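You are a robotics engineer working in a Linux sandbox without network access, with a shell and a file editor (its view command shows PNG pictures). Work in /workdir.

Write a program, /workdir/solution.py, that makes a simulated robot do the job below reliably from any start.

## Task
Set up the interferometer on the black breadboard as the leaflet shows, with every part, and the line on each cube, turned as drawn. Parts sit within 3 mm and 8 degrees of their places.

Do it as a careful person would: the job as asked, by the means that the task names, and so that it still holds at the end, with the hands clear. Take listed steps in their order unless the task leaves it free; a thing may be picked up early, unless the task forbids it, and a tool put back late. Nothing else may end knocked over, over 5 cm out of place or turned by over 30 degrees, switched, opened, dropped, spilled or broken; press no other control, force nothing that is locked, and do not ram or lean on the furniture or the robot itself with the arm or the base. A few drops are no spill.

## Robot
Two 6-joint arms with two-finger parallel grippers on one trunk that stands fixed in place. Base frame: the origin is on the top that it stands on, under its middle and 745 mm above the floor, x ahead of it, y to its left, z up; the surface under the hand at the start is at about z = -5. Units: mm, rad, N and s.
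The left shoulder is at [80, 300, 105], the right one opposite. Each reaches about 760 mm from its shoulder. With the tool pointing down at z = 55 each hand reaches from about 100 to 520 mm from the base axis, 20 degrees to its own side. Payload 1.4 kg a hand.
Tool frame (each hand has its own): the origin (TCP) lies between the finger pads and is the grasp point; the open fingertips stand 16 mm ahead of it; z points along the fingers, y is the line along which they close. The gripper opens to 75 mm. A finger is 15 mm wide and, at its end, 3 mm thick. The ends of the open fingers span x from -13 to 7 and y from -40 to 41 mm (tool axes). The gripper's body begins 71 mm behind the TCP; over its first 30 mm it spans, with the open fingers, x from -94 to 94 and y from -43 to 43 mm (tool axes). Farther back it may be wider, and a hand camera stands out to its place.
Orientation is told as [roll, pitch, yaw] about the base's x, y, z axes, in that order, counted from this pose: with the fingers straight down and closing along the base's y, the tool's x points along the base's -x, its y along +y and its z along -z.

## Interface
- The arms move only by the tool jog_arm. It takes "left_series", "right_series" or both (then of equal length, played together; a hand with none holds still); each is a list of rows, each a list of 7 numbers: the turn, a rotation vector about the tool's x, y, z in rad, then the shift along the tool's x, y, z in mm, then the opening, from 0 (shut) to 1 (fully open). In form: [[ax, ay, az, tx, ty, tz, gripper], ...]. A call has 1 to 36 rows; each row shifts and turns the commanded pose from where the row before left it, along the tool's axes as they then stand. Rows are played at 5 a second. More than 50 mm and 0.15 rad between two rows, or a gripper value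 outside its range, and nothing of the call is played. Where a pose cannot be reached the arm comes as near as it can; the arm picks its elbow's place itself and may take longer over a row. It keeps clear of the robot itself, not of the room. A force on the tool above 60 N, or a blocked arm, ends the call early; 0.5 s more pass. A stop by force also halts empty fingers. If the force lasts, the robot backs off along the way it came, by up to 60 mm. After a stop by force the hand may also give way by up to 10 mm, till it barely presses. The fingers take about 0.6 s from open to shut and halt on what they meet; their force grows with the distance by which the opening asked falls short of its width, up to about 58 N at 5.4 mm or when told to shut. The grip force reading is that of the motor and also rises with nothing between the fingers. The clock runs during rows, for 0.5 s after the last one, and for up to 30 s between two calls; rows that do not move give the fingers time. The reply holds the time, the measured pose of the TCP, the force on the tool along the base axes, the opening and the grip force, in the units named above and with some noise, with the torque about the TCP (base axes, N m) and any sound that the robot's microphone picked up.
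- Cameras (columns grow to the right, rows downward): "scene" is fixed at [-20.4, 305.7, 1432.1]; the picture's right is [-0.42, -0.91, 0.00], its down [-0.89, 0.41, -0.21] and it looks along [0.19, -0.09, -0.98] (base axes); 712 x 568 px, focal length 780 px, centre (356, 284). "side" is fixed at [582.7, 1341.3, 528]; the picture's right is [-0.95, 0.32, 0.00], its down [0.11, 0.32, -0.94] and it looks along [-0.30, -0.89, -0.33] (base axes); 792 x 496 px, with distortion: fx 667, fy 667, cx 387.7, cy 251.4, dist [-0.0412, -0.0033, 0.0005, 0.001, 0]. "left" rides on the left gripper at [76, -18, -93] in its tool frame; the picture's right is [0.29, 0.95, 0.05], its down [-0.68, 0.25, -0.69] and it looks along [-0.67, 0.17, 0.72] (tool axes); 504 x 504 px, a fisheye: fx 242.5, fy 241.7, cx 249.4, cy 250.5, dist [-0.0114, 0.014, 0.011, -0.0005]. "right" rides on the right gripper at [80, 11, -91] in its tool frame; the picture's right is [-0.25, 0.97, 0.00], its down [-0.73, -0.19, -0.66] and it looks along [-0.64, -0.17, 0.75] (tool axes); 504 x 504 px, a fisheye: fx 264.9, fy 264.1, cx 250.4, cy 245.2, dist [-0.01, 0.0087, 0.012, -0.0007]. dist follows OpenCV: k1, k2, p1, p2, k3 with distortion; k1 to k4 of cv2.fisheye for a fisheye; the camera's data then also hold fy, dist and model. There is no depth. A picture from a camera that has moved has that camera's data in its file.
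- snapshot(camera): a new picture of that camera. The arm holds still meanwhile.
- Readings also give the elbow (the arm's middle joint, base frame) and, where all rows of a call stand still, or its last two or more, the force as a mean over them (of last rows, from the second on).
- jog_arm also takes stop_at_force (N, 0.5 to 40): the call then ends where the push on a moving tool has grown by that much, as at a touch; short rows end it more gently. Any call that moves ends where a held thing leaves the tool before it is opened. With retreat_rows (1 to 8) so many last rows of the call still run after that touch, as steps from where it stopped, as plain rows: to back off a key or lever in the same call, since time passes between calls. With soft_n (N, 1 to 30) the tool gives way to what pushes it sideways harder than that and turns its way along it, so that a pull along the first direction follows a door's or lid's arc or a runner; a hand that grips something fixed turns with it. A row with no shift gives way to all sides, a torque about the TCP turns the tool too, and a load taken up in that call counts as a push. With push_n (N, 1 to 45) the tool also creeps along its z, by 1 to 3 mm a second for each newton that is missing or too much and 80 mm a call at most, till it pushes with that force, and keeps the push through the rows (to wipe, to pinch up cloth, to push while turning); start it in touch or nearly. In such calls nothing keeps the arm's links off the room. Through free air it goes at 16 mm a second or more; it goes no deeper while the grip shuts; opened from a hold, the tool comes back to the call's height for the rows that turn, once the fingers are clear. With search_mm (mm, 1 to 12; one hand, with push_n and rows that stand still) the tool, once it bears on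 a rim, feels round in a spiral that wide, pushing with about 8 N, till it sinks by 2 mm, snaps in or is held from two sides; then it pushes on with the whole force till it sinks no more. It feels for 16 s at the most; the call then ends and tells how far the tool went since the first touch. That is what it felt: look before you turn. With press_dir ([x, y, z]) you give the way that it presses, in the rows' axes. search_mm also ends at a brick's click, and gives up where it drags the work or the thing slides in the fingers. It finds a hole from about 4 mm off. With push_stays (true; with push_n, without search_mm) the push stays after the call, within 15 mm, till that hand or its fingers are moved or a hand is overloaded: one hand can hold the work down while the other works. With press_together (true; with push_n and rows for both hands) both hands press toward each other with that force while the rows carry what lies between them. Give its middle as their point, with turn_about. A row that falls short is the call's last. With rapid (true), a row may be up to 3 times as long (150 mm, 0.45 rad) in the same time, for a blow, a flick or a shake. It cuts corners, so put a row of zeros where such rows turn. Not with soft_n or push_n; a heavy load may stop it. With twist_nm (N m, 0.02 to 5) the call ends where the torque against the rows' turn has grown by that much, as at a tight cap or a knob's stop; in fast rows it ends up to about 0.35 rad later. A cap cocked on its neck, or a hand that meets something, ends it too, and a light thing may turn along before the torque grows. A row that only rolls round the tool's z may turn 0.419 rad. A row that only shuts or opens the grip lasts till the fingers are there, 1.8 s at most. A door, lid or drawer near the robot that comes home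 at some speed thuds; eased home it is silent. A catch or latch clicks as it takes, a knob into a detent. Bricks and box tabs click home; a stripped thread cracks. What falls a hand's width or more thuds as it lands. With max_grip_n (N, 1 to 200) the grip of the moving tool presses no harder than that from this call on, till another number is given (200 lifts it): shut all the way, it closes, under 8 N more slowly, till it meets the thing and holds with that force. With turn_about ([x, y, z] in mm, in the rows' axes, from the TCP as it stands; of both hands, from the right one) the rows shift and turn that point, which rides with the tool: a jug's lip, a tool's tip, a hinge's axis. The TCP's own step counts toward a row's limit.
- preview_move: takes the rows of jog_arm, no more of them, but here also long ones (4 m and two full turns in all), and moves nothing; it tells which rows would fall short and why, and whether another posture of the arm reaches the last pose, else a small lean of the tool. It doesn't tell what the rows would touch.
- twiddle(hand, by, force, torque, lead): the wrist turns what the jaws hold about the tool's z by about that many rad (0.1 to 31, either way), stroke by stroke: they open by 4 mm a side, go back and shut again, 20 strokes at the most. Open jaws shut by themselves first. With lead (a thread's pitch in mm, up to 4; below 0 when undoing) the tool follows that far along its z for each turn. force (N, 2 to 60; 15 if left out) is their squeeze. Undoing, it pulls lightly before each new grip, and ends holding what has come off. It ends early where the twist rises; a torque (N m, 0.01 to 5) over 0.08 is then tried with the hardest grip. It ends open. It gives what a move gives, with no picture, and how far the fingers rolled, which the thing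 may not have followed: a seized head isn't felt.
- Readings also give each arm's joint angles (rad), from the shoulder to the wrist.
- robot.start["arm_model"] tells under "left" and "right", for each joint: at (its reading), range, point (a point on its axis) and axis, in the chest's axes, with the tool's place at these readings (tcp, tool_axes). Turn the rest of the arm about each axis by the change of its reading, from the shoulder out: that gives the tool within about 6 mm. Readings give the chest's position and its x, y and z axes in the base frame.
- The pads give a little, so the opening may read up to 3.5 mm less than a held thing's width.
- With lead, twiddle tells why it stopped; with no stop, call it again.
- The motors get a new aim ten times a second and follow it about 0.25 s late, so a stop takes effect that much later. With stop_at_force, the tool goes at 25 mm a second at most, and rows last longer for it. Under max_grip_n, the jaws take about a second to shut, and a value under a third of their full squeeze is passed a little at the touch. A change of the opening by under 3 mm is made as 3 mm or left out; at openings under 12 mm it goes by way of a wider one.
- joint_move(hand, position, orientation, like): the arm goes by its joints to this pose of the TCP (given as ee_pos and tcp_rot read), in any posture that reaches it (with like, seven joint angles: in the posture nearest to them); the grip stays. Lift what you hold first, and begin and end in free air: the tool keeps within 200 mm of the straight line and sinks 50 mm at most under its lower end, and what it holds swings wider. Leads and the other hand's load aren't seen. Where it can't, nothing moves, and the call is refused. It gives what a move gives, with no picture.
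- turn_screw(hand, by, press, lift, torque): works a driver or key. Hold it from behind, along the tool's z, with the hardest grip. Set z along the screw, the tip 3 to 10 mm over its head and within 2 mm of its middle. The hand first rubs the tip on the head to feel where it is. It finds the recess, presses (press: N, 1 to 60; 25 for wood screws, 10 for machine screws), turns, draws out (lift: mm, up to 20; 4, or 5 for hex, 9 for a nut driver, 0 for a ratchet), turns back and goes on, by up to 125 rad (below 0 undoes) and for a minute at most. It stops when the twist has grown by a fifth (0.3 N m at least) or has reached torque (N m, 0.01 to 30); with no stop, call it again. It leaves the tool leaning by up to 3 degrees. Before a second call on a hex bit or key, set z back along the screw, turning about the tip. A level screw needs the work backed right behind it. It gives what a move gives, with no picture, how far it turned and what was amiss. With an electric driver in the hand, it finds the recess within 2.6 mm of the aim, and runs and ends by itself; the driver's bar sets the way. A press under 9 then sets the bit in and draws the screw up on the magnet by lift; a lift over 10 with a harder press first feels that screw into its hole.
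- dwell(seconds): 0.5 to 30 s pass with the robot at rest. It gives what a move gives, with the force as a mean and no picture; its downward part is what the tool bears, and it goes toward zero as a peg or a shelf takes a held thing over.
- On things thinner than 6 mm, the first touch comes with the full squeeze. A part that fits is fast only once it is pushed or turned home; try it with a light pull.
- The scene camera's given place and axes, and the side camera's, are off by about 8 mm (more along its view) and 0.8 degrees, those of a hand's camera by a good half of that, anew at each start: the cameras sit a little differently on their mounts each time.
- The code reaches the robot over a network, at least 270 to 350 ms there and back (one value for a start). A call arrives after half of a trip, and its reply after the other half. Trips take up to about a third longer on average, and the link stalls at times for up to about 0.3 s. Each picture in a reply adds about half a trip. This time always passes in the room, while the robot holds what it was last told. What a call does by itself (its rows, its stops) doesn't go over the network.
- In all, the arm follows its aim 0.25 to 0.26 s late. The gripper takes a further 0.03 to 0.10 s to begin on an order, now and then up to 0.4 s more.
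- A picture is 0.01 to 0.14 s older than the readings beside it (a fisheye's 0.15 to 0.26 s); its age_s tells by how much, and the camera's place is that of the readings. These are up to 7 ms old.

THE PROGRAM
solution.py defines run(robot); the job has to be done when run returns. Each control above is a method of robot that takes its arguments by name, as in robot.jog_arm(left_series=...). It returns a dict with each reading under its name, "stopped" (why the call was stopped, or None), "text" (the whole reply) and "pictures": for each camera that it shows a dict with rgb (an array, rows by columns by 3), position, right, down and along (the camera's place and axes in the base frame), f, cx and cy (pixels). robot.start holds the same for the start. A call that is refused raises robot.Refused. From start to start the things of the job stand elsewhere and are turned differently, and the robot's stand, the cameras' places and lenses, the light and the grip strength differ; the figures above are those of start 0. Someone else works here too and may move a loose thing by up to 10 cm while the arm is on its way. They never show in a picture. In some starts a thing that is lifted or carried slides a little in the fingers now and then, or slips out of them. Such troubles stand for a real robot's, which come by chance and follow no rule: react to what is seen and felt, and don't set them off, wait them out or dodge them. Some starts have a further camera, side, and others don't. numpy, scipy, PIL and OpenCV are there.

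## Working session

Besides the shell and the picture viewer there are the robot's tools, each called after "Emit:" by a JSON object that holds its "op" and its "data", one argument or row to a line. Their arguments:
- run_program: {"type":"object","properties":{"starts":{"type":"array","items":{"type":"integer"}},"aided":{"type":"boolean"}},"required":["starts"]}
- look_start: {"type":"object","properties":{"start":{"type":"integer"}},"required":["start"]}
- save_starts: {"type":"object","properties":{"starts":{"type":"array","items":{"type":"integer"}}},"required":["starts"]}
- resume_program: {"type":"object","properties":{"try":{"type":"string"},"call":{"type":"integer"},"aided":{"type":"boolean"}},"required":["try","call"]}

Start 0 reads:
t: 0.0
left_ee_pos: [397.0, 294.1, 115.2]
left_tcp_rot: [-0.014, 0.012, 0.0]
left_contact_force: [-0.2, -0.7, -0.1]
left_wrist_torque: [0.01, -0.01, 0.01]
left_opening: 75.1
left_grip_force: 0.1
left_joint angles: [0.01, 0.438, 0.0, 1.33, 1.388, 1.557, 0.01]
left_elbow: [192.1, 299.1, 344.0]
right_ee_pos: [397.0, -294.8, 120.5]
right_tcp_rot: [0.012, 0.028, -0.004]
right_contact_force: [-0.3, 1.1, 0.0]
right_wrist_torque: [0.01, -0.02, 0.01]
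right_opening: 75.1
right_grip_force: 0.0
right_joint angles: [0.009, 0.456, 0.0, 1.288, 1.426, 1.559, 0.012]
right_elbow: [195.9, -299.1, 341.9]
chest position: [0.1, -0.1, 104.9]
chest axes: [[1.0, 0.0, 0.0], [0.0, 1.0, 0.0], [0.0, 0.0, 1.0]]
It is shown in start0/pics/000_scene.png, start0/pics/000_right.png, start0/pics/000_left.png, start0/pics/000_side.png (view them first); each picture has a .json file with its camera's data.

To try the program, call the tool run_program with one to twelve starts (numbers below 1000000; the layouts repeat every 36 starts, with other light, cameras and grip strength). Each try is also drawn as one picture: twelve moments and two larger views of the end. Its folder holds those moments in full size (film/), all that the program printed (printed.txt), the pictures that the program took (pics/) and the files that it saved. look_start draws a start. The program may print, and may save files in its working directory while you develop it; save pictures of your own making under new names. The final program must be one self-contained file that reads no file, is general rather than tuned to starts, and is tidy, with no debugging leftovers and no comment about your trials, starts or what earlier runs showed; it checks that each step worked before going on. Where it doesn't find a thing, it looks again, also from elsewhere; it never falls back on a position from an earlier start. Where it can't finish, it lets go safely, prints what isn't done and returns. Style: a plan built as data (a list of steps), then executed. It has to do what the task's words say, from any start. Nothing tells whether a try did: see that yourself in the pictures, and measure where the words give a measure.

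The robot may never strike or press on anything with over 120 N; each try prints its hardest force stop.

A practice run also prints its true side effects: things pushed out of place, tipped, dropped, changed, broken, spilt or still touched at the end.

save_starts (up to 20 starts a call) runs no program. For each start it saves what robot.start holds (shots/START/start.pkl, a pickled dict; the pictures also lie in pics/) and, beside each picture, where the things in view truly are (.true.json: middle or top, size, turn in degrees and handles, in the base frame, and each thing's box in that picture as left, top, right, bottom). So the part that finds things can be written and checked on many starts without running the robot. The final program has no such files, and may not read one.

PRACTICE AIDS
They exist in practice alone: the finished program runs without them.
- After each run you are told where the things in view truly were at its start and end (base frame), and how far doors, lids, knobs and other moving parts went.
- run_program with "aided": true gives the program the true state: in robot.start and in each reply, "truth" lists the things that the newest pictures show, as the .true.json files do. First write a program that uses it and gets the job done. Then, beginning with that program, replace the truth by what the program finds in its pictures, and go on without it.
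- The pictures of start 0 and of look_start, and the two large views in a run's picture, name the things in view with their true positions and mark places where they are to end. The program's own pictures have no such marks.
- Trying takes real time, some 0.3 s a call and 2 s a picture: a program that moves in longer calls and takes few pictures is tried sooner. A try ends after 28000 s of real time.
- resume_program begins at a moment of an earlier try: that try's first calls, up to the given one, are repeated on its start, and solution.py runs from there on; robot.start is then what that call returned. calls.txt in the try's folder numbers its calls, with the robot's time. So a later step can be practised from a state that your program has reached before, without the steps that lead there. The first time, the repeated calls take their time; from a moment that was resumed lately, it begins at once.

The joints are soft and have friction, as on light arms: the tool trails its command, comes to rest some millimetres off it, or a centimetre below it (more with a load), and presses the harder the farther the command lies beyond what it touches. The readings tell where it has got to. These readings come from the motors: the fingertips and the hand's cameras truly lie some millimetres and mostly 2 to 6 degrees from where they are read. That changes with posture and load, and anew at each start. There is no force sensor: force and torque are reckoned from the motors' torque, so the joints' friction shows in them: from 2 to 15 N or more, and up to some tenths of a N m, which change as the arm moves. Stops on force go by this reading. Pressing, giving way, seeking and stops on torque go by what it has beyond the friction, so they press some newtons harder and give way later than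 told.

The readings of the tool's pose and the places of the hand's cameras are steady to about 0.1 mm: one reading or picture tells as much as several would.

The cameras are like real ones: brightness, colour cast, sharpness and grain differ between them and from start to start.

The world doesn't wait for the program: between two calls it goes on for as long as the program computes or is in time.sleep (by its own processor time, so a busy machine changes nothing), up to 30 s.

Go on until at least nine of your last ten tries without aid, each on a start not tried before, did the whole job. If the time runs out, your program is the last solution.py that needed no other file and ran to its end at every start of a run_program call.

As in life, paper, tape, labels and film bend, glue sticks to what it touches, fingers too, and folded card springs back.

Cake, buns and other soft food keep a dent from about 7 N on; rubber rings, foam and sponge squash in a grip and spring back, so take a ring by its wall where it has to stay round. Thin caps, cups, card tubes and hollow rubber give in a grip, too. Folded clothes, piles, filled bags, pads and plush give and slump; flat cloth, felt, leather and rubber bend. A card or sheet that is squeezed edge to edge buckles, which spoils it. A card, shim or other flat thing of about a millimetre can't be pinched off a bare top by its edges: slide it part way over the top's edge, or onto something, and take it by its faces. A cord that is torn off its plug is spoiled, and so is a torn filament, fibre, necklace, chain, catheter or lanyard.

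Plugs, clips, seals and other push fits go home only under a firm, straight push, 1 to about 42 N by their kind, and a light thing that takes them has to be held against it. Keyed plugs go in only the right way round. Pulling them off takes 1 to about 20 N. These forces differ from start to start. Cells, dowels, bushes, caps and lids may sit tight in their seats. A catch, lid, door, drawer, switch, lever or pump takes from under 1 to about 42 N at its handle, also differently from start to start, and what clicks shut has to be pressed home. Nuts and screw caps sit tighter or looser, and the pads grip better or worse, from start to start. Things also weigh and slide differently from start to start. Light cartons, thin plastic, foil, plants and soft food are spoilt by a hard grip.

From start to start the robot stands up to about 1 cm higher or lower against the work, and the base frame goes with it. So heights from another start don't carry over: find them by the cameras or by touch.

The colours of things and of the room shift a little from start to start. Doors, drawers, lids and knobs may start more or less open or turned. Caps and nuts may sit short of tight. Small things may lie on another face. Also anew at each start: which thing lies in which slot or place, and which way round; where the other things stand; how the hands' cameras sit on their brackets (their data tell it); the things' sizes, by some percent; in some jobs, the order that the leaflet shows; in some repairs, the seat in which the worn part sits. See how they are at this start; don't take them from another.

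```bash
cd /workdir; ls -laR . | head -50; for f in start0/pics/*.json; do echo $f; cat $f; echo; done; nproc; python3 -c "import cv2,scipy,numpy;print(cv2.__version__,scipy.__version__,numpy.__version__)"
```

```text
.:
total 16
drwxr-xr-x  4 agent agent 4096 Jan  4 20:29 .
drwxr-xr-x 22 root  root  4096 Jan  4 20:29 ..
drwxr-xr-x  2 agent agent 4096 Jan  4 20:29 pics
drwxr-xr-x  3 agent agent 4096 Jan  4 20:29 start0

./pics:
total 8
drwxr-xr-x 2 agent agent 4096 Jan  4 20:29 .
drwxr-xr-x 4 agent agent 4096 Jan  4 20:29 ..

./start0:
total 12
drwxr-xr-x 3 agent agent 4096 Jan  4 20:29 .
drwxr-xr-x 4 agent agent 4096 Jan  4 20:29 ..
drwxr-xr-x 2 agent agent 4096 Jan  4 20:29 pics

./start0/pics:
total 2016
drwxr-xr-x 2 agent agent   4096 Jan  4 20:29 .
drwxr-xr-x 3 agent agent   4096 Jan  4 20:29 ..
-rw-r--r-- 1 agent agent    269 Jan  1  1970 000_left.json
-rw-r--r-- 1 agent agent 402172 Jan  1  1970 000_left.png
-rw-r--r-- 1 agent agent    270 Jan  1  1970 000_right.json
-rw-r--r-- 1 agent agent 355367 Jan  1  1970 000_right.png
-rw-r--r-- 1 agent agent    196 Jan  1  1970 000_scene.json
-rw-r--r-- 1 agent agent 679466 Jan  1  1970 000_scene.png
-rw-r--r-- 1 agent agent    273 Jan  1  1970 000_side.json
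-rw-r--r-- 1 agent agent 596818 Jan  1  1970 000_side.png
start0/pics/000_left.json
{"position": [321.8, 277.8, 209.2], "right": [-0.2936, 0.9541, -0.0583], "down": [0.6916, 0.2541, 0.6762], "along": [0.66, 0.1581, -0.7344], "f": 242.5, "cx": 249.4, "cy": 250.5, "fy": 241.7, "dist": [-0.0114, 0.014, 0.011, -0.0005], "model": "fisheye", "age_s": 0.224}
start0/pics/000_right.json
{"position": [319.7, -285.4, 214.6], "right": [0.2553, 0.9669, 0.0024], "down": [0.7439, -0.198, 0.6382], "along": [0.6176, -0.1612, -0.7698], "f": 264.9, "cx": 250.4, "cy": 245.2, "fy": 264.1, "dist": [-0.01, 0.0087, 0.012, -0.0007], "model": "fisheye", "age_s": 0.218}
start0/pics/000_scene.json
{"position": [-20.4, 305.7, 1432.1], "right": [-0.4228, -0.9062, 0.0], "down": [-0.8862, 0.4134, -0.2092], "along": [0.1896, -0.0885, -0.9779], "f": 780.3, "cx": 356.0, "cy": 284.0, "age_s": 0.03}
start0/pics/000_side.json
{"position": [582.7, 1341.3, 528.0], "right": [-0.948, 0.3183, 0.0], "down": [0.1062, 0.3162, -0.9427], "along": [-0.3001, -0.8937, -0.3336], "f": 667.0, "cx": 387.7, "cy": 251.4, "fy": 667.0, "dist": [-0.0412, -0.0033, 0.0005, 0.001, 0], "model": "radial", "age_s": 0.045}
2
4.12.0 1.16.1 2.3.5
```

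View /workdir/start0/pics/000_scene.png

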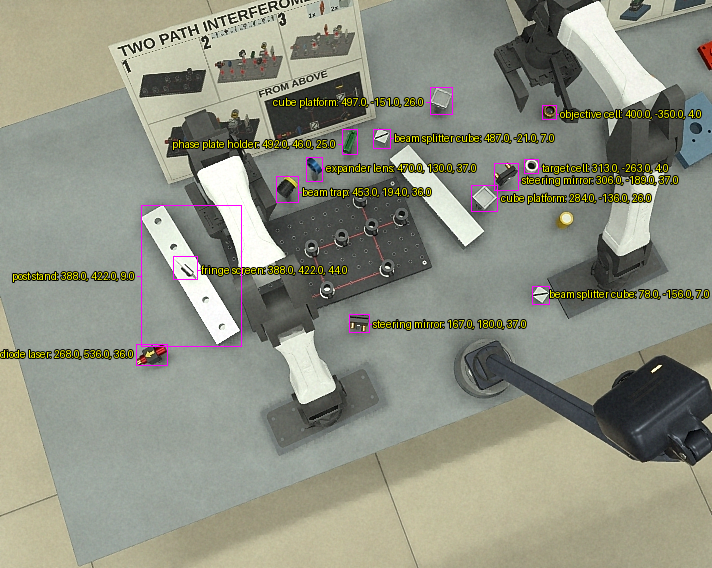

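View /workdir/start0/pics/000_right.png

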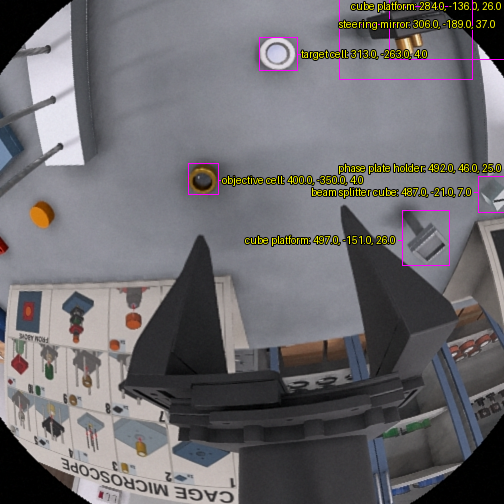

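View /workdir/start0/pics/000_left.png

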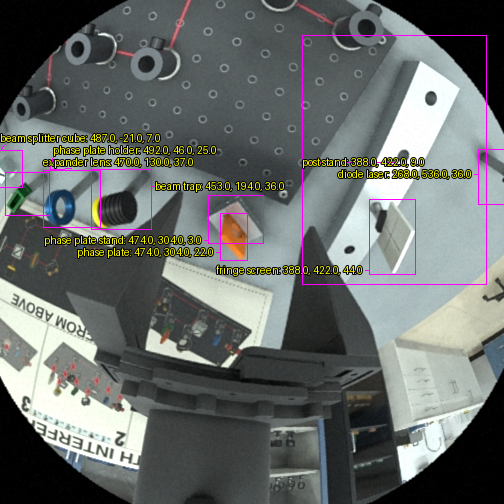

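View /workdir/start0/pics/000_side.png

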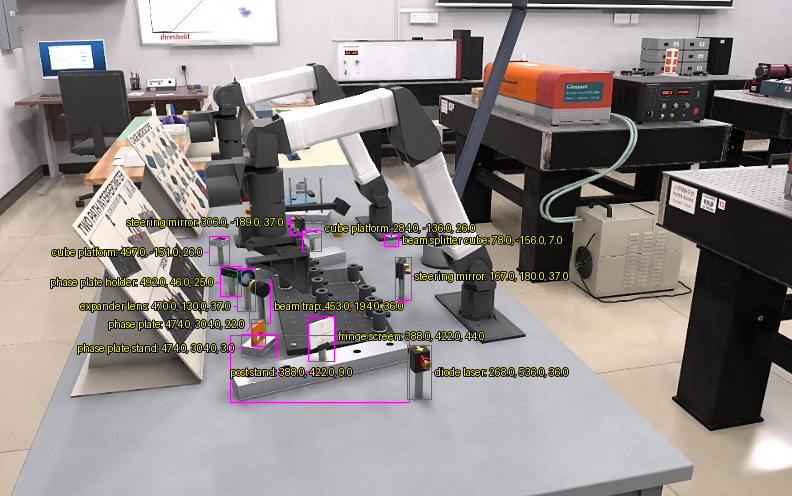

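Emit:
{"op": "save_starts", "data": {
  "starts": [0,1,2,3,4,5,6,7,8,9,10,11,12,13,14,15,16,17,18,19]
}}

```text
shots/0: start.pkl, pics/000_scene.true.json, pics/000_right.true.json, pics/000_left.true.json, pics/000_side.true.json
start 1: the simulator could not run this start; take another
shots/2: start.pkl, pics/000_scene.true.json, pics/000_right.true.json, pics/000_left.true.json, pics/000_side.true.json
shots/3: start.pkl, pics/000_scene.true.json, pics/000_right.true.json, pics/000_left.true.json, pics/000_side.true.json
shots/4: start.pkl, pics/000_scene.true.json, pics/000_right.true.json, pics/000_left.true.json, pics/000_side.true.json
shots/5: start.pkl, pics/000_scene.true.json, pics/000_right.true.json, pics/000_left.true.json, pics/000_side.true.json
shots/6: start.pkl, pics/000_scene.true.json, pics/000_right.true.json, pics/000_left.true.json, pics/000_side.true.json
shots/7: start.pkl, pics/000_scene.true.json, pics/000_right.true.json, pics/000_left.true.json, pics/000_side.true.json
shots/8: start.pkl, pics/000_scene.true.json, pics/000_right.true.json, pics/000_left.true.json, pics/000_side.true.json
shots/9: start.pkl, pics/000_scene.true.json, pics/000_right.true.json, pics/000_left.true.json, pics/000_side.true.json
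shots/10: start.pkl, pics/000_scene.true.json, pics/000_right.true.json, pics/000_left.true.json, pics/000_side.true.json
shots/11: start.pkl, pics/000_scene.true.json, pics/000_right.true.json, pics/000_left.true.json, pics/000_side.true.json
shots/12: start.pkl, pics/000_scene.true.json, pics/000_right.true.json, pics/000_left.true.json, pics/000_side.true.json
shots/13: start.pkl, pics/000_scene.true.json, pics/000_right.true.json, pics/000_left.true.json, pics/000_side.true.json
shots/14: start.pkl, pics/000_scene.true.json, pics/000_right.true.json, pics/000_left.true.json, pics/000_side.true.json
shots/15: start.pkl, pics/000_scene.true.json, pics/000_right.true.json, pics/000_left.true.json, pics/000_side.true.json
shots/16: start.pkl, pics/000_scene.true.json, pics/000_right.true.json, pics/000_left.true.json, pics/000_side.true.json
shots/17: start.pkl, pics/000_scene.true.json, pics/000_right.true.json, pics/000_left.true.json, pics/000_side.true.json
shots/18: start.pkl, pics/000_scene.true.json, pics/000_right.true.json, pics/000_left.true.json, pics/000_side.true.json
shots/19: start.pkl, pics/000_scene.true.json, pics/000_right.true.json, pics/000_left.true.json, pics/000_side.true.json
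```

```bash
cd /workdir; ls -R . | head -60
```

```text
.:
pics
shots
start0

./pics:

./shots:
0
10
11
12
13
14
15
16
17
18
19
2
3
4
5
6
7
8
9

./shots/0:
pics
start.pkl

./shots/0/pics:
000_left.json
000_left.png
000_left.true.json
000_right.json
000_right.png
000_right.true.json
000_scene.json
000_scene.png
000_scene.true.json
000_side.json
000_side.png
000_side.true.json

./shots/10:
pics
start.pkl

./shots/10/pics:
000_left.json
000_left.png
000_left.true.json
000_right.json
000_right.png
000_right.true.json
000_scene.json
000_scene.png
000_scene.true.json
```

```bash
cd /workdir; cat shots/0/pics/000_scene.true.json; echo; cat shots/0/pics/000_left.true.json; echo; python3 -c "
import pickle
d=pickle.load(open('shots/0/start.pkl','rb'))
for k,v in d.items():
    if k=='pictures':
        for c,p in v.items(): print(c,{a:(b if a!='rgb' else b.shape) for a,b in p.items()})
    else: print(k,v)
"
```

```text
{"time_s": 0.0, "things": [{"name": "diode laser", "centre": [268.0, 536.0, 36.0], "size": [54.0, 25.0, 81.0], "yaw": 94.0, "tilt": 0, "foot_top_z": [-5.0, 77.0], "box": [136, 344, 167, 365]}, {"name": "expander lens", "centre": [470.0, 130.0, 37.0], "size": [34.0, 12.0, 84.0], "yaw": -161.0, "tilt": 0, "foot_top_z": [-5.0, 80.0], "box": [306, 157, 322, 181]}, {"name": "cube platform", "centre": [497.0, -151.0, 26.0], "size": [33.0, 33.0, 61.0], "yaw": 132.0, "tilt": 0, "foot_top_z": [-5.0, 56.0], "box": [430, 87, 452, 114]}, {"name": "cube platform", "centre": [284.0, -136.0, 26.0], "size": [33.0, 33.0, 61.0], "yaw": -161.0, "tilt": 0, "foot_top_z": [-5.0, 56.0], "box": [471, 185, 497, 211]}, {"name": "steering mirror", "centre": [167.0, 180.0, 37.0], "size": [34.0, 27.0, 84.0], "yaw": 60.0, "tilt": 0, "foot_top_z": [-5.0, 80.0], "box": [349, 314, 369, 332]},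 {"name": "steering mirror", "centre": [306.0, -189.0, 37.0], "size": [34.0, 27.0, 84.0], "yaw": -80.0, "tilt": 0, "foot_top_z": [-5.0, 80.0], "box": [494, 163, 518, 190]}, {"name": "phase plate holder", "centre": [492.0, 46.0, 25.0], "size": [43.0, 14.0, 58.0], "yaw": -45.0, "tilt": 0, "foot_top_z": [-5.0, 54.0], "box": [342, 129, 357, 154]}, {"name": "fringe screen", "centre": [388.0, 422.0, 44.0], "size": [46.0, 12.0, 90.0], "yaw": 23.0, "tilt": 0, "foot_top_z": [-1.0, 89.0], "box": [173, 256, 197, 279]}, {"name": "beam trap", "centre": [453.0, 194.0, 36.0], "size": [28.0, 31.0, 81.0], "yaw": 28.0, "tilt": 0, "foot_top_z": [-5.0, 76.0], "box": [276, 176, 298, 202]}, {"name": "beam splitter cube", "centre": [487.0, -21.0, 7.0], "size": [24.0, 24.0, 24.0], "yaw": 43.0, "tilt": 0, "foot_top_z": [-5.0, 20.0], "box": [373, 129, 390, 148]}, {"name": "beam splitter cube", "centre": [78.0, -156.0, 7.0], "size": [24.0, 24.0, 24.0], "yaw": -151.0, "tilt": 0, "foot_top_z": [-5.0, 20.0], "box": [532, 286, 549, 304]}, {"name": "phase plate", "centre": [474.0, 304.0, 22.0], "size": [34.0, 6.0, 44.0], "yaw": -128.0, "tilt": 0, "foot_top_z": [0.0, 44.0]}, {"name": "objective cell", "centre": [400.0, -350.0, 4.0], "size": [25.0, 25.0, 18.0], "yaw": -133.0, "tilt": 0, "foot_top_z": [-5.0, 13.0], "box": [542, 105, 556, 119]}, {"name": "phase plate stand", "centre": [474.0, 304.0, 3.0], "size": [50.0, 38.0, 15.0], "yaw": 52.0, "tilt": 0, "foot_top_z": [-5.0, 11.0]}, {"name": "target cell", "centre": [313.0, -263.0, 4.0], "size": [25.0, 25.0, 18.0], "yaw": -77.0, "tilt": 0, "foot_top_z": [-5.0, 13.0], "box": [524, 159, 538, 173]}, {"name": "post stand", "centre": [388.0, 422.0, 9.0], "size": [48.0, 283.0, 27.0], "yaw": -83.0, "tilt": 0, "foot_top_z": [-5.0, 22.0], "box": [141, 205, 241, 346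]}]}
{"time_s": 0.0, "things": [{"name": "diode laser", "centre": [268.0, 536.0, 36.0], "size": [54.0, 25.0, 81.0], "yaw": 94.0, "tilt": 0, "foot_top_z": [-5.0, 77.0], "box": [478, 149, 531, 204]}, {"name": "expander lens", "centre": [470.0, 130.0, 37.0], "size": [34.0, 12.0, 84.0], "yaw": -161.0, "tilt": 0, "foot_top_z": [-5.0, 80.0], "box": [43, 170, 100, 227]}, {"name": "cube platform", "centre": [497.0, -151.0, 26.0], "size": [33.0, 33.0, 61.0], "yaw": 132.0, "tilt": 0, "foot_top_z": [-5.0, 56.0]}, {"name": "cube platform", "centre": [284.0, -136.0, 26.0], "size": [33.0, 33.0, 61.0], "yaw": -161.0, "tilt": 0, "foot_top_z": [-5.0, 56.0]}, {"name": "steering mirror", "centre": [167.0, 180.0, 37.0], "size": [34.0, 27.0, 84.0], "yaw": 60.0, "tilt": 0, "foot_top_z": [-5.0, 80.0]}, {"name": "steering mirror", "centre": [306.0, -189.0, 37.0], "size": [34.0, 27.0, 84.0], "yaw": -80.0, "tilt": 0, "foot_top_z": [-5.0, 80.0]}, {"name": "phase plate holder", "centre": [492.0, 46.0, 25.0], "size": [43.0, 14.0, 58.0], "yaw": -45.0, "tilt": 0, "foot_top_z": [-5.0, 54.0], "box": [5, 172, 49, 215]}, {"name": "fringe screen", "centre": [388.0, 422.0, 44.0], "size": [46.0, 12.0, 90.0], "yaw": 23.0, "tilt": 0, "foot_top_z": [-1.0, 89.0], "box": [369, 199, 415, 274]}, {"name": "beam trap", "centre": [453.0, 194.0, 36.0], "size": [28.0, 31.0, 81.0], "yaw": 28.0, "tilt": 0, "foot_top_z": [-5.0, 76.0], "box": [91, 169, 151, 229]}, {"name": "beam splitter cube", "centre": [487.0, -21.0, 7.0], "size": [24.0, 24.0, 24.0], "yaw": 43.0, "tilt": 0, "foot_top_z": [-5.0, 20.0], "box": [-11, 150, 22, 187]}, {"name": "beam splitter cube", "centre": [78.0, -156.0, 7.0], "size": [24.0, 24.0, 24.0], "yaw": -151.0, "tilt": 0, "foot_top_z": [-5.0, 20.0]}, {"name": "phase plate", "centre": [474.0, 304.0, 22.0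], "size": [34.0, 6.0, 44.0], "yaw": -128.0, "tilt": 0, "foot_top_z": [0.0, 44.0], "box": [220, 213, 247, 260]}, {"name": "objective cell", "centre": [400.0, -350.0, 4.0], "size": [25.0, 25.0, 18.0], "yaw": -133.0, "tilt": 0, "foot_top_z": [-5.0, 13.0]}, {"name": "phase plate stand", "centre": [474.0, 304.0, 3.0], "size": [50.0, 38.0, 15.0], "yaw": 52.0, "tilt": 0, "foot_top_z": [-5.0, 11.0], "box": [208, 195, 263, 243]}, {"name": "target cell", "centre": [313.0, -263.0, 4.0], "size": [25.0, 25.0, 18.0], "yaw": -77.0, "tilt": 0, "foot_top_z": [-5.0, 13.0]}, {"name": "post stand", "centre": [388.0, 422.0, 9.0], "size": [48.0, 283.0, 27.0], "yaw": -83.0, "tilt": 0, "foot_top_z": [-5.0, 22.0], "box": [302, 35, 486, 284]}]}
stopped None
text t: 0.0
left_ee_pos: [397.0, 294.1, 115.2]
left_tcp_rot: [-0.014, 0.012, 0.0]
left_contact_force: [-0.2, -0.7, -0.1]
left_wrist_torque: [0.01, -0.01, 0.01]
left_opening: 75.1
left_grip_force: 0.1
left_joint angles: [0.01, 0.438, 0.0, 1.33, 1.388, 1.557, 0.01]
left_elbow: [192.1, 299.1, 344.0]
right_ee_pos: [397.0, -294.8, 120.5]
right_tcp_rot: [0.012, 0.028, -0.004]
right_contact_force: [-0.3, 1.1, 0.0]
right_wrist_torque: [0.01, -0.02, 0.01]
right_opening: 75.1
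right_grip_force: 0.0
right_joint angles: [0.009, 0.456, 0.0, 1.288, 1.426, 1.559, 0.012]
right_elbow: [195.9, -299.1, 341.9]
chest position: [0.1, -0.1, 104.9]
chest axes: [[1.0, 0.0, 0.0], [0.0, 1.0, 0.0], [0.0, 0.0, 1.0]]
t 0.0
left_ee_pos [397.0, 294.1, 115.2]
left_tcp_rot [-0.014, 0.012, 0.0]
left_contact_force [-0.2, -0.7, -0.1]
left_wrist_torque [0.01, -0.01, 0.01]
left_opening 75.1
left_grip_force 0.1
left_joint angles [0.01, 0.438, 0.0, 1.33, 1.388, 1.557, 0.01]
left_elbow [192.1, 299.1, 344.0]
right_ee_pos [397.0, -294.8, 120.5]
right_tcp_rot [0.012, 0.028, -0.004]
right_contact_force [-0.3, 1.1, 0.0]
right_wrist_torque [0.01, -0.02, 0.01]
right_opening 75.1
right_grip_force 0.0
right_joint angles [0.009, 0.456, 0.0, 1.288, 1.426, 1.559, 0.012]
right_elbow [195.9, -299.1, 341.9]
chest position [0.1, -0.1, 104.9]
chest axes [[1.0, 0.0, 0.0], [0.0, 1.0, 0.0], [0.0, 0.0, 1.0]]
scene {'position': array([ -20.4,  305.7, 1432.1]), 'right': array([-0.4228, -0.9062,  0.    ]), 'down': array([-0.8862,  0.4134, -0.2092]), 'along': array([ 0.1896, -0.0885, -0.9779]), 'f': 780.3, 'cx': 356.0, 'cy': 284.0, 'age_s': 0.03, 'rgb': (568, 712, 3)}
right {'position': array([ 319.7, -285.4,  214.6]), 'right': array([0.2553, 0.9669, 0.0024]), 'down': array([ 0.7439, -0.198 ,  0.6382]), 'along': array([ 0.6176, -0.1612, -0.7698]), 'f': 264.9, 'cx': 250.4, 'cy': 245.2, 'fy': 264.1, 'dist': array([-0.01  ,  0.0087,  0.012 , -0.0007]), 'model': 'fisheye', 'age_s': 0.218, 'rgb': (504, 504, 3)}
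left {'position': array([321.8, 277.8, 209.2]), 'right': array([-0.2936,  0.9541, -0.0583]), 'down': array([0.6916, 0.2541, 0.6762]), 'along': array([ 0.66  ,  0.1581, -0.7344]), 'f': 242.5, 'cx': 249.4, 'cy': 250.5, 'fy': 241.7, 'dist': array([-0.0114,  0.014 ,  0.011 , -0.0005]), 'model': 'fisheye', 'age_s': 0.224, 'rgb': (504, 504, 3)}
side {'position': array([ 582.7, 1341.3,  528. ]), 'right': array([-0.948 ,  0.3183,  0.    ]), 'down': array([ 0.1062,  0.3162, -0.9427]), 'along': array([-0.3001, -0.8937, -0.3336]), 'f': 667.0, 'cx': 387.7, 'cy': 251.4, 'fy': 667.0, 'dist': array([-0.0412, -0.0033,  0.0005,  0.001 ,  0.    ]), 'model': 'radial', 'age_s': 0.045, 'rgb': (496, 792, 3)}
arm_model {'left': {'at': [0.01012, 0.43843, 0.0, 1.32924, 1.38701, 1.55718, 0.01065], 'range': [[-2.58309, 3.01942], [-1.53589, 2.05949], [0.0, 0.0], [0.03491, 3.05433], [-1.53589, 1.53589], [0.03491, 3.10669], [-2.05949, 2.05949]], 'point': [[60.0, 300.0, -40.9], [80.0, 299.8, 0.0], [80.0, 299.8, 0.0], [192.1, 298.6, 239.1], [444.0, 296.1, 250.0], [482.6, 295.7, 175.5], [442.6, 295.6, 140.7]], 'axis': [[0.0, 0.0, -1.0], [0.0101, 0.9999, 0.0], [0.0, 0.0, 0.0], [0.0101, 0.9999, 0.0], [0.0101, 0.9999, 0.0], [0.9999, -0.0101, -0.0129], [0.0131, 0.0134, 0.9998]], 'slides': [False, False, False, False, False, False, False], 'tcp': [396.9, 293.9, 10.3], 'tool_axes': [[-0.9999, -0.0005, 0.0131], [-0.0007, 0.9999, -0.0134], [-0.0131, -0.0134, -0.9998]]}, 'right': {'at': [0.00785, 0.45518, 0.0, 1.2877, 1.42663, 1.5584, 0.01152], 'range': [[-2.58309, 3.01942], [-1.53589, 2.05949], [0.0, 0.0], [0.03491, 3.05433], [-1.53589, 1.53589], [0.03491, 3.10669], [-2.05949, 2.05949]], 'point': [[60.0, -300.0, -40.9], [80.0, -299.8, 0.0], [80.0, -299.8, 0.0], [196.0, -298.9, 237.2], [447.7, -296.9, 254.3], [485.1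, -296.6, 179.3], [444.6, -296.5, 145.1]], 'axis': [[0.0, 0.0, 1.0], [-0.0079, 1.0, 0.0], [0.0, 0.0, 0.0], [-0.0079, 1.0, 0.0], [-0.0079, 1.0, 0.0], [-0.9996, -0.0079, 0.0278], [-0.0279, 0.0122, -0.9995]], 'slides': [False, False, False, False, False, False, False], 'tcp': [397.0, -294.8, 15.4], 'tool_axes': [[-0.9996, 0.0036, 0.028], [0.0039, 0.9999, 0.0121], [-0.0279, 0.0122, -0.9995]]}}
```

View /workdir/shots/0/pics/000_scene.png

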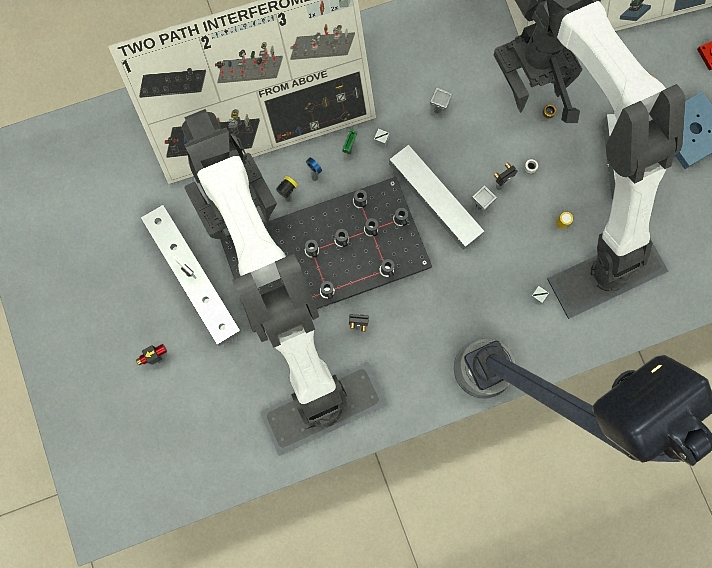

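```bash
cd /workdir; mkdir -p v; python3 -c "
import cv2,numpy as np
ss=[2,3,4,5,6,7]
im=[cv2.imread(f'shots/{s}/pics/000_scene.png') for s in ss]
print([i.shape for i in im])
im=[cv2.resize(i,(712,568)) for i in im]
cv2.imwrite('v/m.png',np.vstack([np.hstack(im[:3]),np.hstack(im[3:])]))
"
for s in 0 2 3 4 5 6 7 8 9 10; do cat shots/$s/pics/000_scene.json; echo; done;for s in 0 2 3 4 5 6 ; do cat shots/$s/pics/000_left.json; echo; done
```

```text
[(568, 712, 3), (568, 712, 3), (568, 712, 3), (568, 712, 3), (568, 712, 3), (568, 712, 3)]
{"position": [-20.4, 305.7, 1432.1], "right": [-0.4228, -0.9062, 0.0], "down": [-0.8862, 0.4134, -0.2092], "along": [0.1896, -0.0885, -0.9779], "f": 780.3, "cx": 356.0, "cy": 284.0, "age_s": 0.03}
{"position": [-71.1, 83.5, 1078.5], "right": [-0.3008, -0.9537, 0.0], "down": [-0.9091, 0.2867, -0.3022], "along": [0.2882, -0.0909, -0.9533], "f": 505.8, "cx": 356.0, "cy": 284.0, "age_s": 0.05}
{"position": [-132.0, -12.7, 1416.7], "right": [-0.2295, -0.9733, 0.0], "down": [-0.9471, 0.2233, -0.2306], "along": [0.2244, -0.0529, -0.973], "f": 780.3, "cx": 356.0, "cy": 284.0, "age_s": 0.036}
{"position": [128.1, -165.6, 987.5], "right": [0.7035, -0.7107, 0.0], "down": [-0.6695, -0.6628, -0.3353], "along": [0.2383, 0.2359, -0.9421], "f": 637.8, "cx": 356.0, "cy": 284.0, "age_s": 0.023}
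{"position": [-43.1, -293.2, 1058.3], "right": [0.5995, -0.8004, 0.0], "down": [-0.7329, -0.549, -0.4018], "along": [0.3216, 0.2408, -0.9157], "f": 612.1, "cx": 356.0, "cy": 284.0, "age_s": 0.081}
{"position": [1.3, -68.5, 1036.1], "right": [0.6579, -0.7531, 0.0], "down": [-0.6922, -0.6048, -0.3938], "along": [0.2965, 0.2591, -0.9192], "f": 604.1, "cx": 356.0, "cy": 284.0, "age_s": 0.043}
{"position": [60.1, 87.8, 1138.7], "right": [-0.1012, -0.9949, 0.0], "down": [-0.9864, 0.1003, -0.1299], "along": [0.1292, -0.0131, -0.9915], "f": 653.0, "cx": 356.0, "cy": 284.0, "age_s": 0.104}
{"position": [96.4, -7.2, 1070.0], "right": [-0.3822, -0.9241, 0.0], "down": [-0.9055, 0.3745, -0.1997], "along": [0.1845, -0.0763, -0.9799], "f": 656.8, "cx": 356.0, "cy": 284.0, "age_s": 0.018}
{"position": [318.3, -51.8, 1057.1], "right": [-0.174, 0.9848, 0.0], "down": [0.9832, 0.1737, -0.0552], "along": [-0.0543, -0.0096, -0.9985], "f": 595.9, "cx": 356.0, "cy": 284.0, "age_s": 0.044}
{"position": [35.8, 144.2, 1151.8], "right": [-0.3813, -0.9244, 0.0], "down": [-0.9113, 0.3759, -0.1677], "along": [0.1551, -0.064, -0.9858], "f": 618.9, "cx": 356.0, "cy": 284.0, "age_s": 0.023}
{"position": [321.8, 277.8, 209.2], "right": [-0.2936, 0.9541, -0.0583], "down": [0.6916, 0.2541, 0.6762], "along": [0.66, 0.1581, -0.7344], "f": 242.5, "cx": 249.4, "cy": 250.5, "fy": 241.7, "dist": [-0.0114, 0.014, 0.011, -0.0005], "model": "fisheye", "age_s": 0.224}
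{"position": [320.5, 277.6, 211.2], "right": [-0.1559, 0.9877, -0.0082], "down": [0.7936, 0.1302, 0.5944], "along": [0.5882, 0.0861, -0.8042], "f": 251.2, "cx": 236.9, "cy": 251.9, "fy": 250.4, "dist": [-0.0468, 0.0084, 0.0096, -0.0018], "model": "fisheye", "age_s": 0.194}
{"position": [316.3, 273.6, 211.9], "right": [-0.1557, 0.9844, 0.0822], "down": [0.7963, 0.0758, 0.6002], "along": [0.5846, 0.1589, -0.7956], "f": 259.1, "cx": 242.4, "cy": 255.3, "fy": 258.3, "dist": [-0.059, 0.0056, 0.01, -0.0013], "model": "fisheye", "age_s": 0.212}
{"position": [320.3, 278.9, 203.5], "right": [-0.1545, 0.9865, -0.0532], "down": [0.7189, 0.1492, 0.679], "along": [0.6778, 0.0667, -0.7322], "f": 265.5, "cx": 240.9, "cy": 248.8, "fy": 264.7, "dist": [-0.0525, 0.015, 0.0101, -0.0015], "model": "fisheye", "age_s": 0.217}
{"position": [312.5, 282.3, 211.4], "right": [-0.2758, 0.9612, -0.0125], "down": [0.7813, 0.2317, 0.5795], "along": [0.56, 0.15, -0.8149], "f": 246.2, "cx": 259.0, "cy": 256.9, "fy": 245.4, "dist": [-0.0028, 0.0129, 0.0082, -0.0016], "model": "fisheye", "age_s": 0.231}
{"position": [118.6, 501.6, 207.4], "right": [-0.1675, 0.9852, 0.0368], "down": [0.7956, 0.113, 0.5952], "along": [0.5822, 0.1289, -0.8028], "f": 261.7, "cx": 267.1, "cy": 251.9, "fy": 260.8, "dist": [-0.0044, 0.016, 0.0101, -0.0019], "model": "fisheye", "age_s": 0.216}
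```

View /workdir/v/m.png

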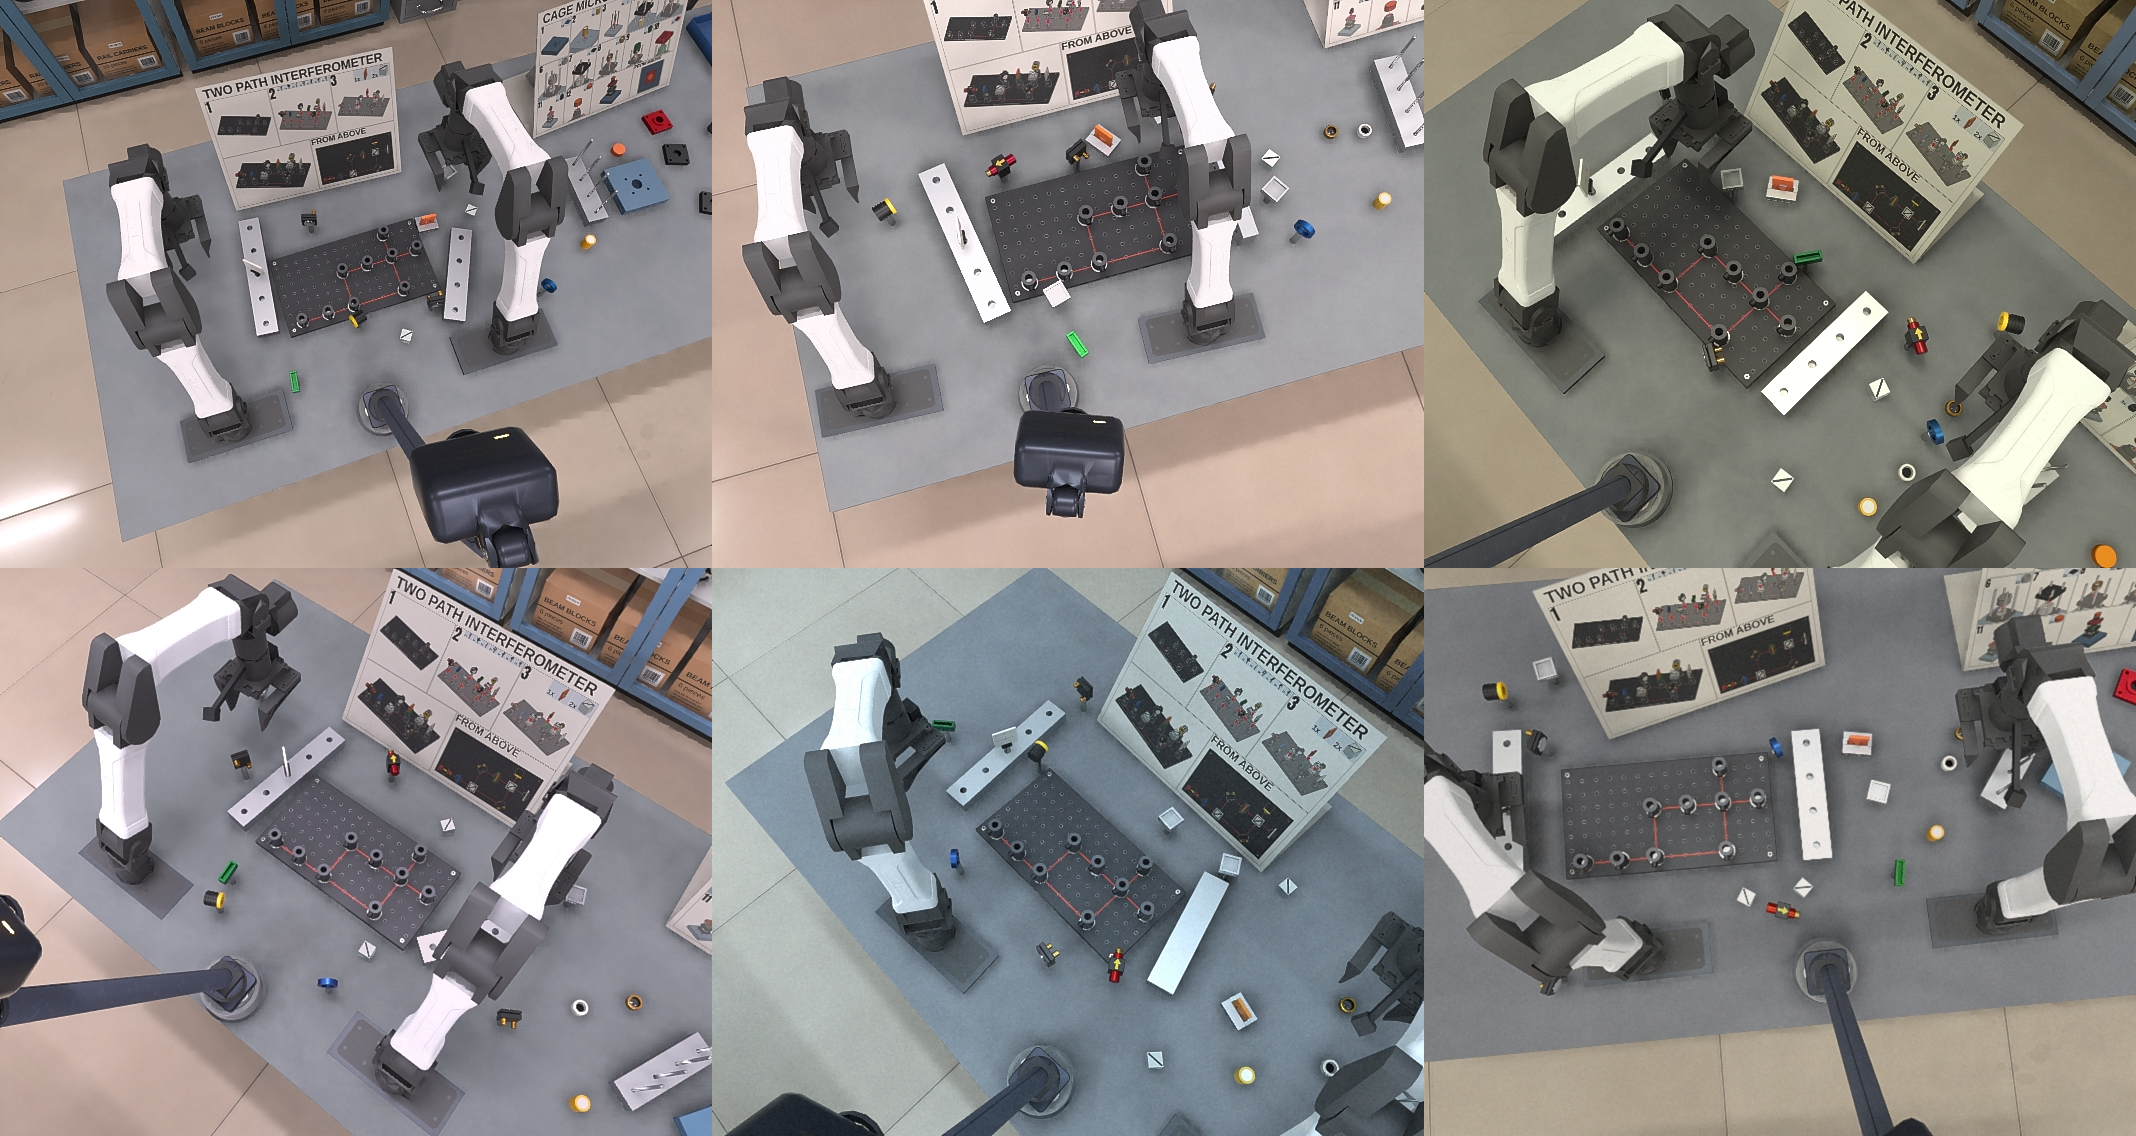

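Emit:
{"op": "save_starts", "data": {
  "starts": [20,21,22,23,24,25,26,27,28,29,30,31,32,33,34,35,36,37,38,39]
}}

```text
shots/20: start.pkl, pics/000_scene.true.json, pics/000_right.true.json, pics/000_left.true.json, pics/000_side.true.json
shots/21: start.pkl, pics/000_scene.true.json, pics/000_right.true.json, pics/000_left.true.json, pics/000_side.true.json
shots/22: start.pkl, pics/000_scene.true.json, pics/000_right.true.json, pics/000_left.true.json, pics/000_side.true.json
shots/23: start.pkl, pics/000_scene.true.json, pics/000_right.true.json, pics/000_left.true.json, pics/000_side.true.json
shots/24: start.pkl, pics/000_scene.true.json, pics/000_right.true.json, pics/000_left.true.json, pics/000_side.true.json
shots/25: start.pkl, pics/000_scene.true.json, pics/000_right.true.json, pics/000_left.true.json, pics/000_side.true.json
shots/26: start.pkl, pics/000_scene.true.json, pics/000_right.true.json, pics/000_left.true.json, pics/000_side.true.json
shots/27: start.pkl, pics/000_scene.true.json, pics/000_right.true.json, pics/000_left.true.json, pics/000_side.true.json
shots/28: start.pkl, pics/000_scene.true.json, pics/000_right.true.json, pics/000_left.true.json, pics/000_side.true.json
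shots/29: start.pkl, pics/000_scene.true.json, pics/000_right.true.json, pics/000_left.true.json, pics/000_side.true.json
shots/30: start.pkl, pics/000_scene.true.json, pics/000_right.true.json, pics/000_left.true.json, pics/000_side.true.json
shots/31: start.pkl, pics/000_scene.true.json, pics/000_right.true.json, pics/000_left.true.json, pics/000_side.true.json
shots/32: start.pkl, pics/000_scene.true.json, pics/000_right.true.json, pics/000_left.true.json, pics/000_side.true.json
shots/33: start.pkl, pics/000_scene.true.json, pics/000_right.true.json, pics/000_left.true.json, pics/000_side.true.json
shots/34: start.pkl, pics/000_scene.true.json, pics/000_right.true.json, pics/000_left.true.json, pics/000_side.true.json
shots/35: start.pkl, pics/000_scene.true.json, pics/000_right.true.json, pics/000_left.true.json, pics/000_side.true.json
shots/36: start.pkl, pics/000_scene.true.json, pics/000_right.true.json, pics/000_left.true.json, pics/000_side.true.json
start 37: the simulator could not run this start; take another
shots/38: start.pkl, pics/000_scene.true.json, pics/000_right.true.json, pics/000_left.true.json, pics/000_side.true.json
shots/39: start.pkl, pics/000_scene.true.json, pics/000_right.true.json, pics/000_left.true.json, pics/000_side.true.json
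```

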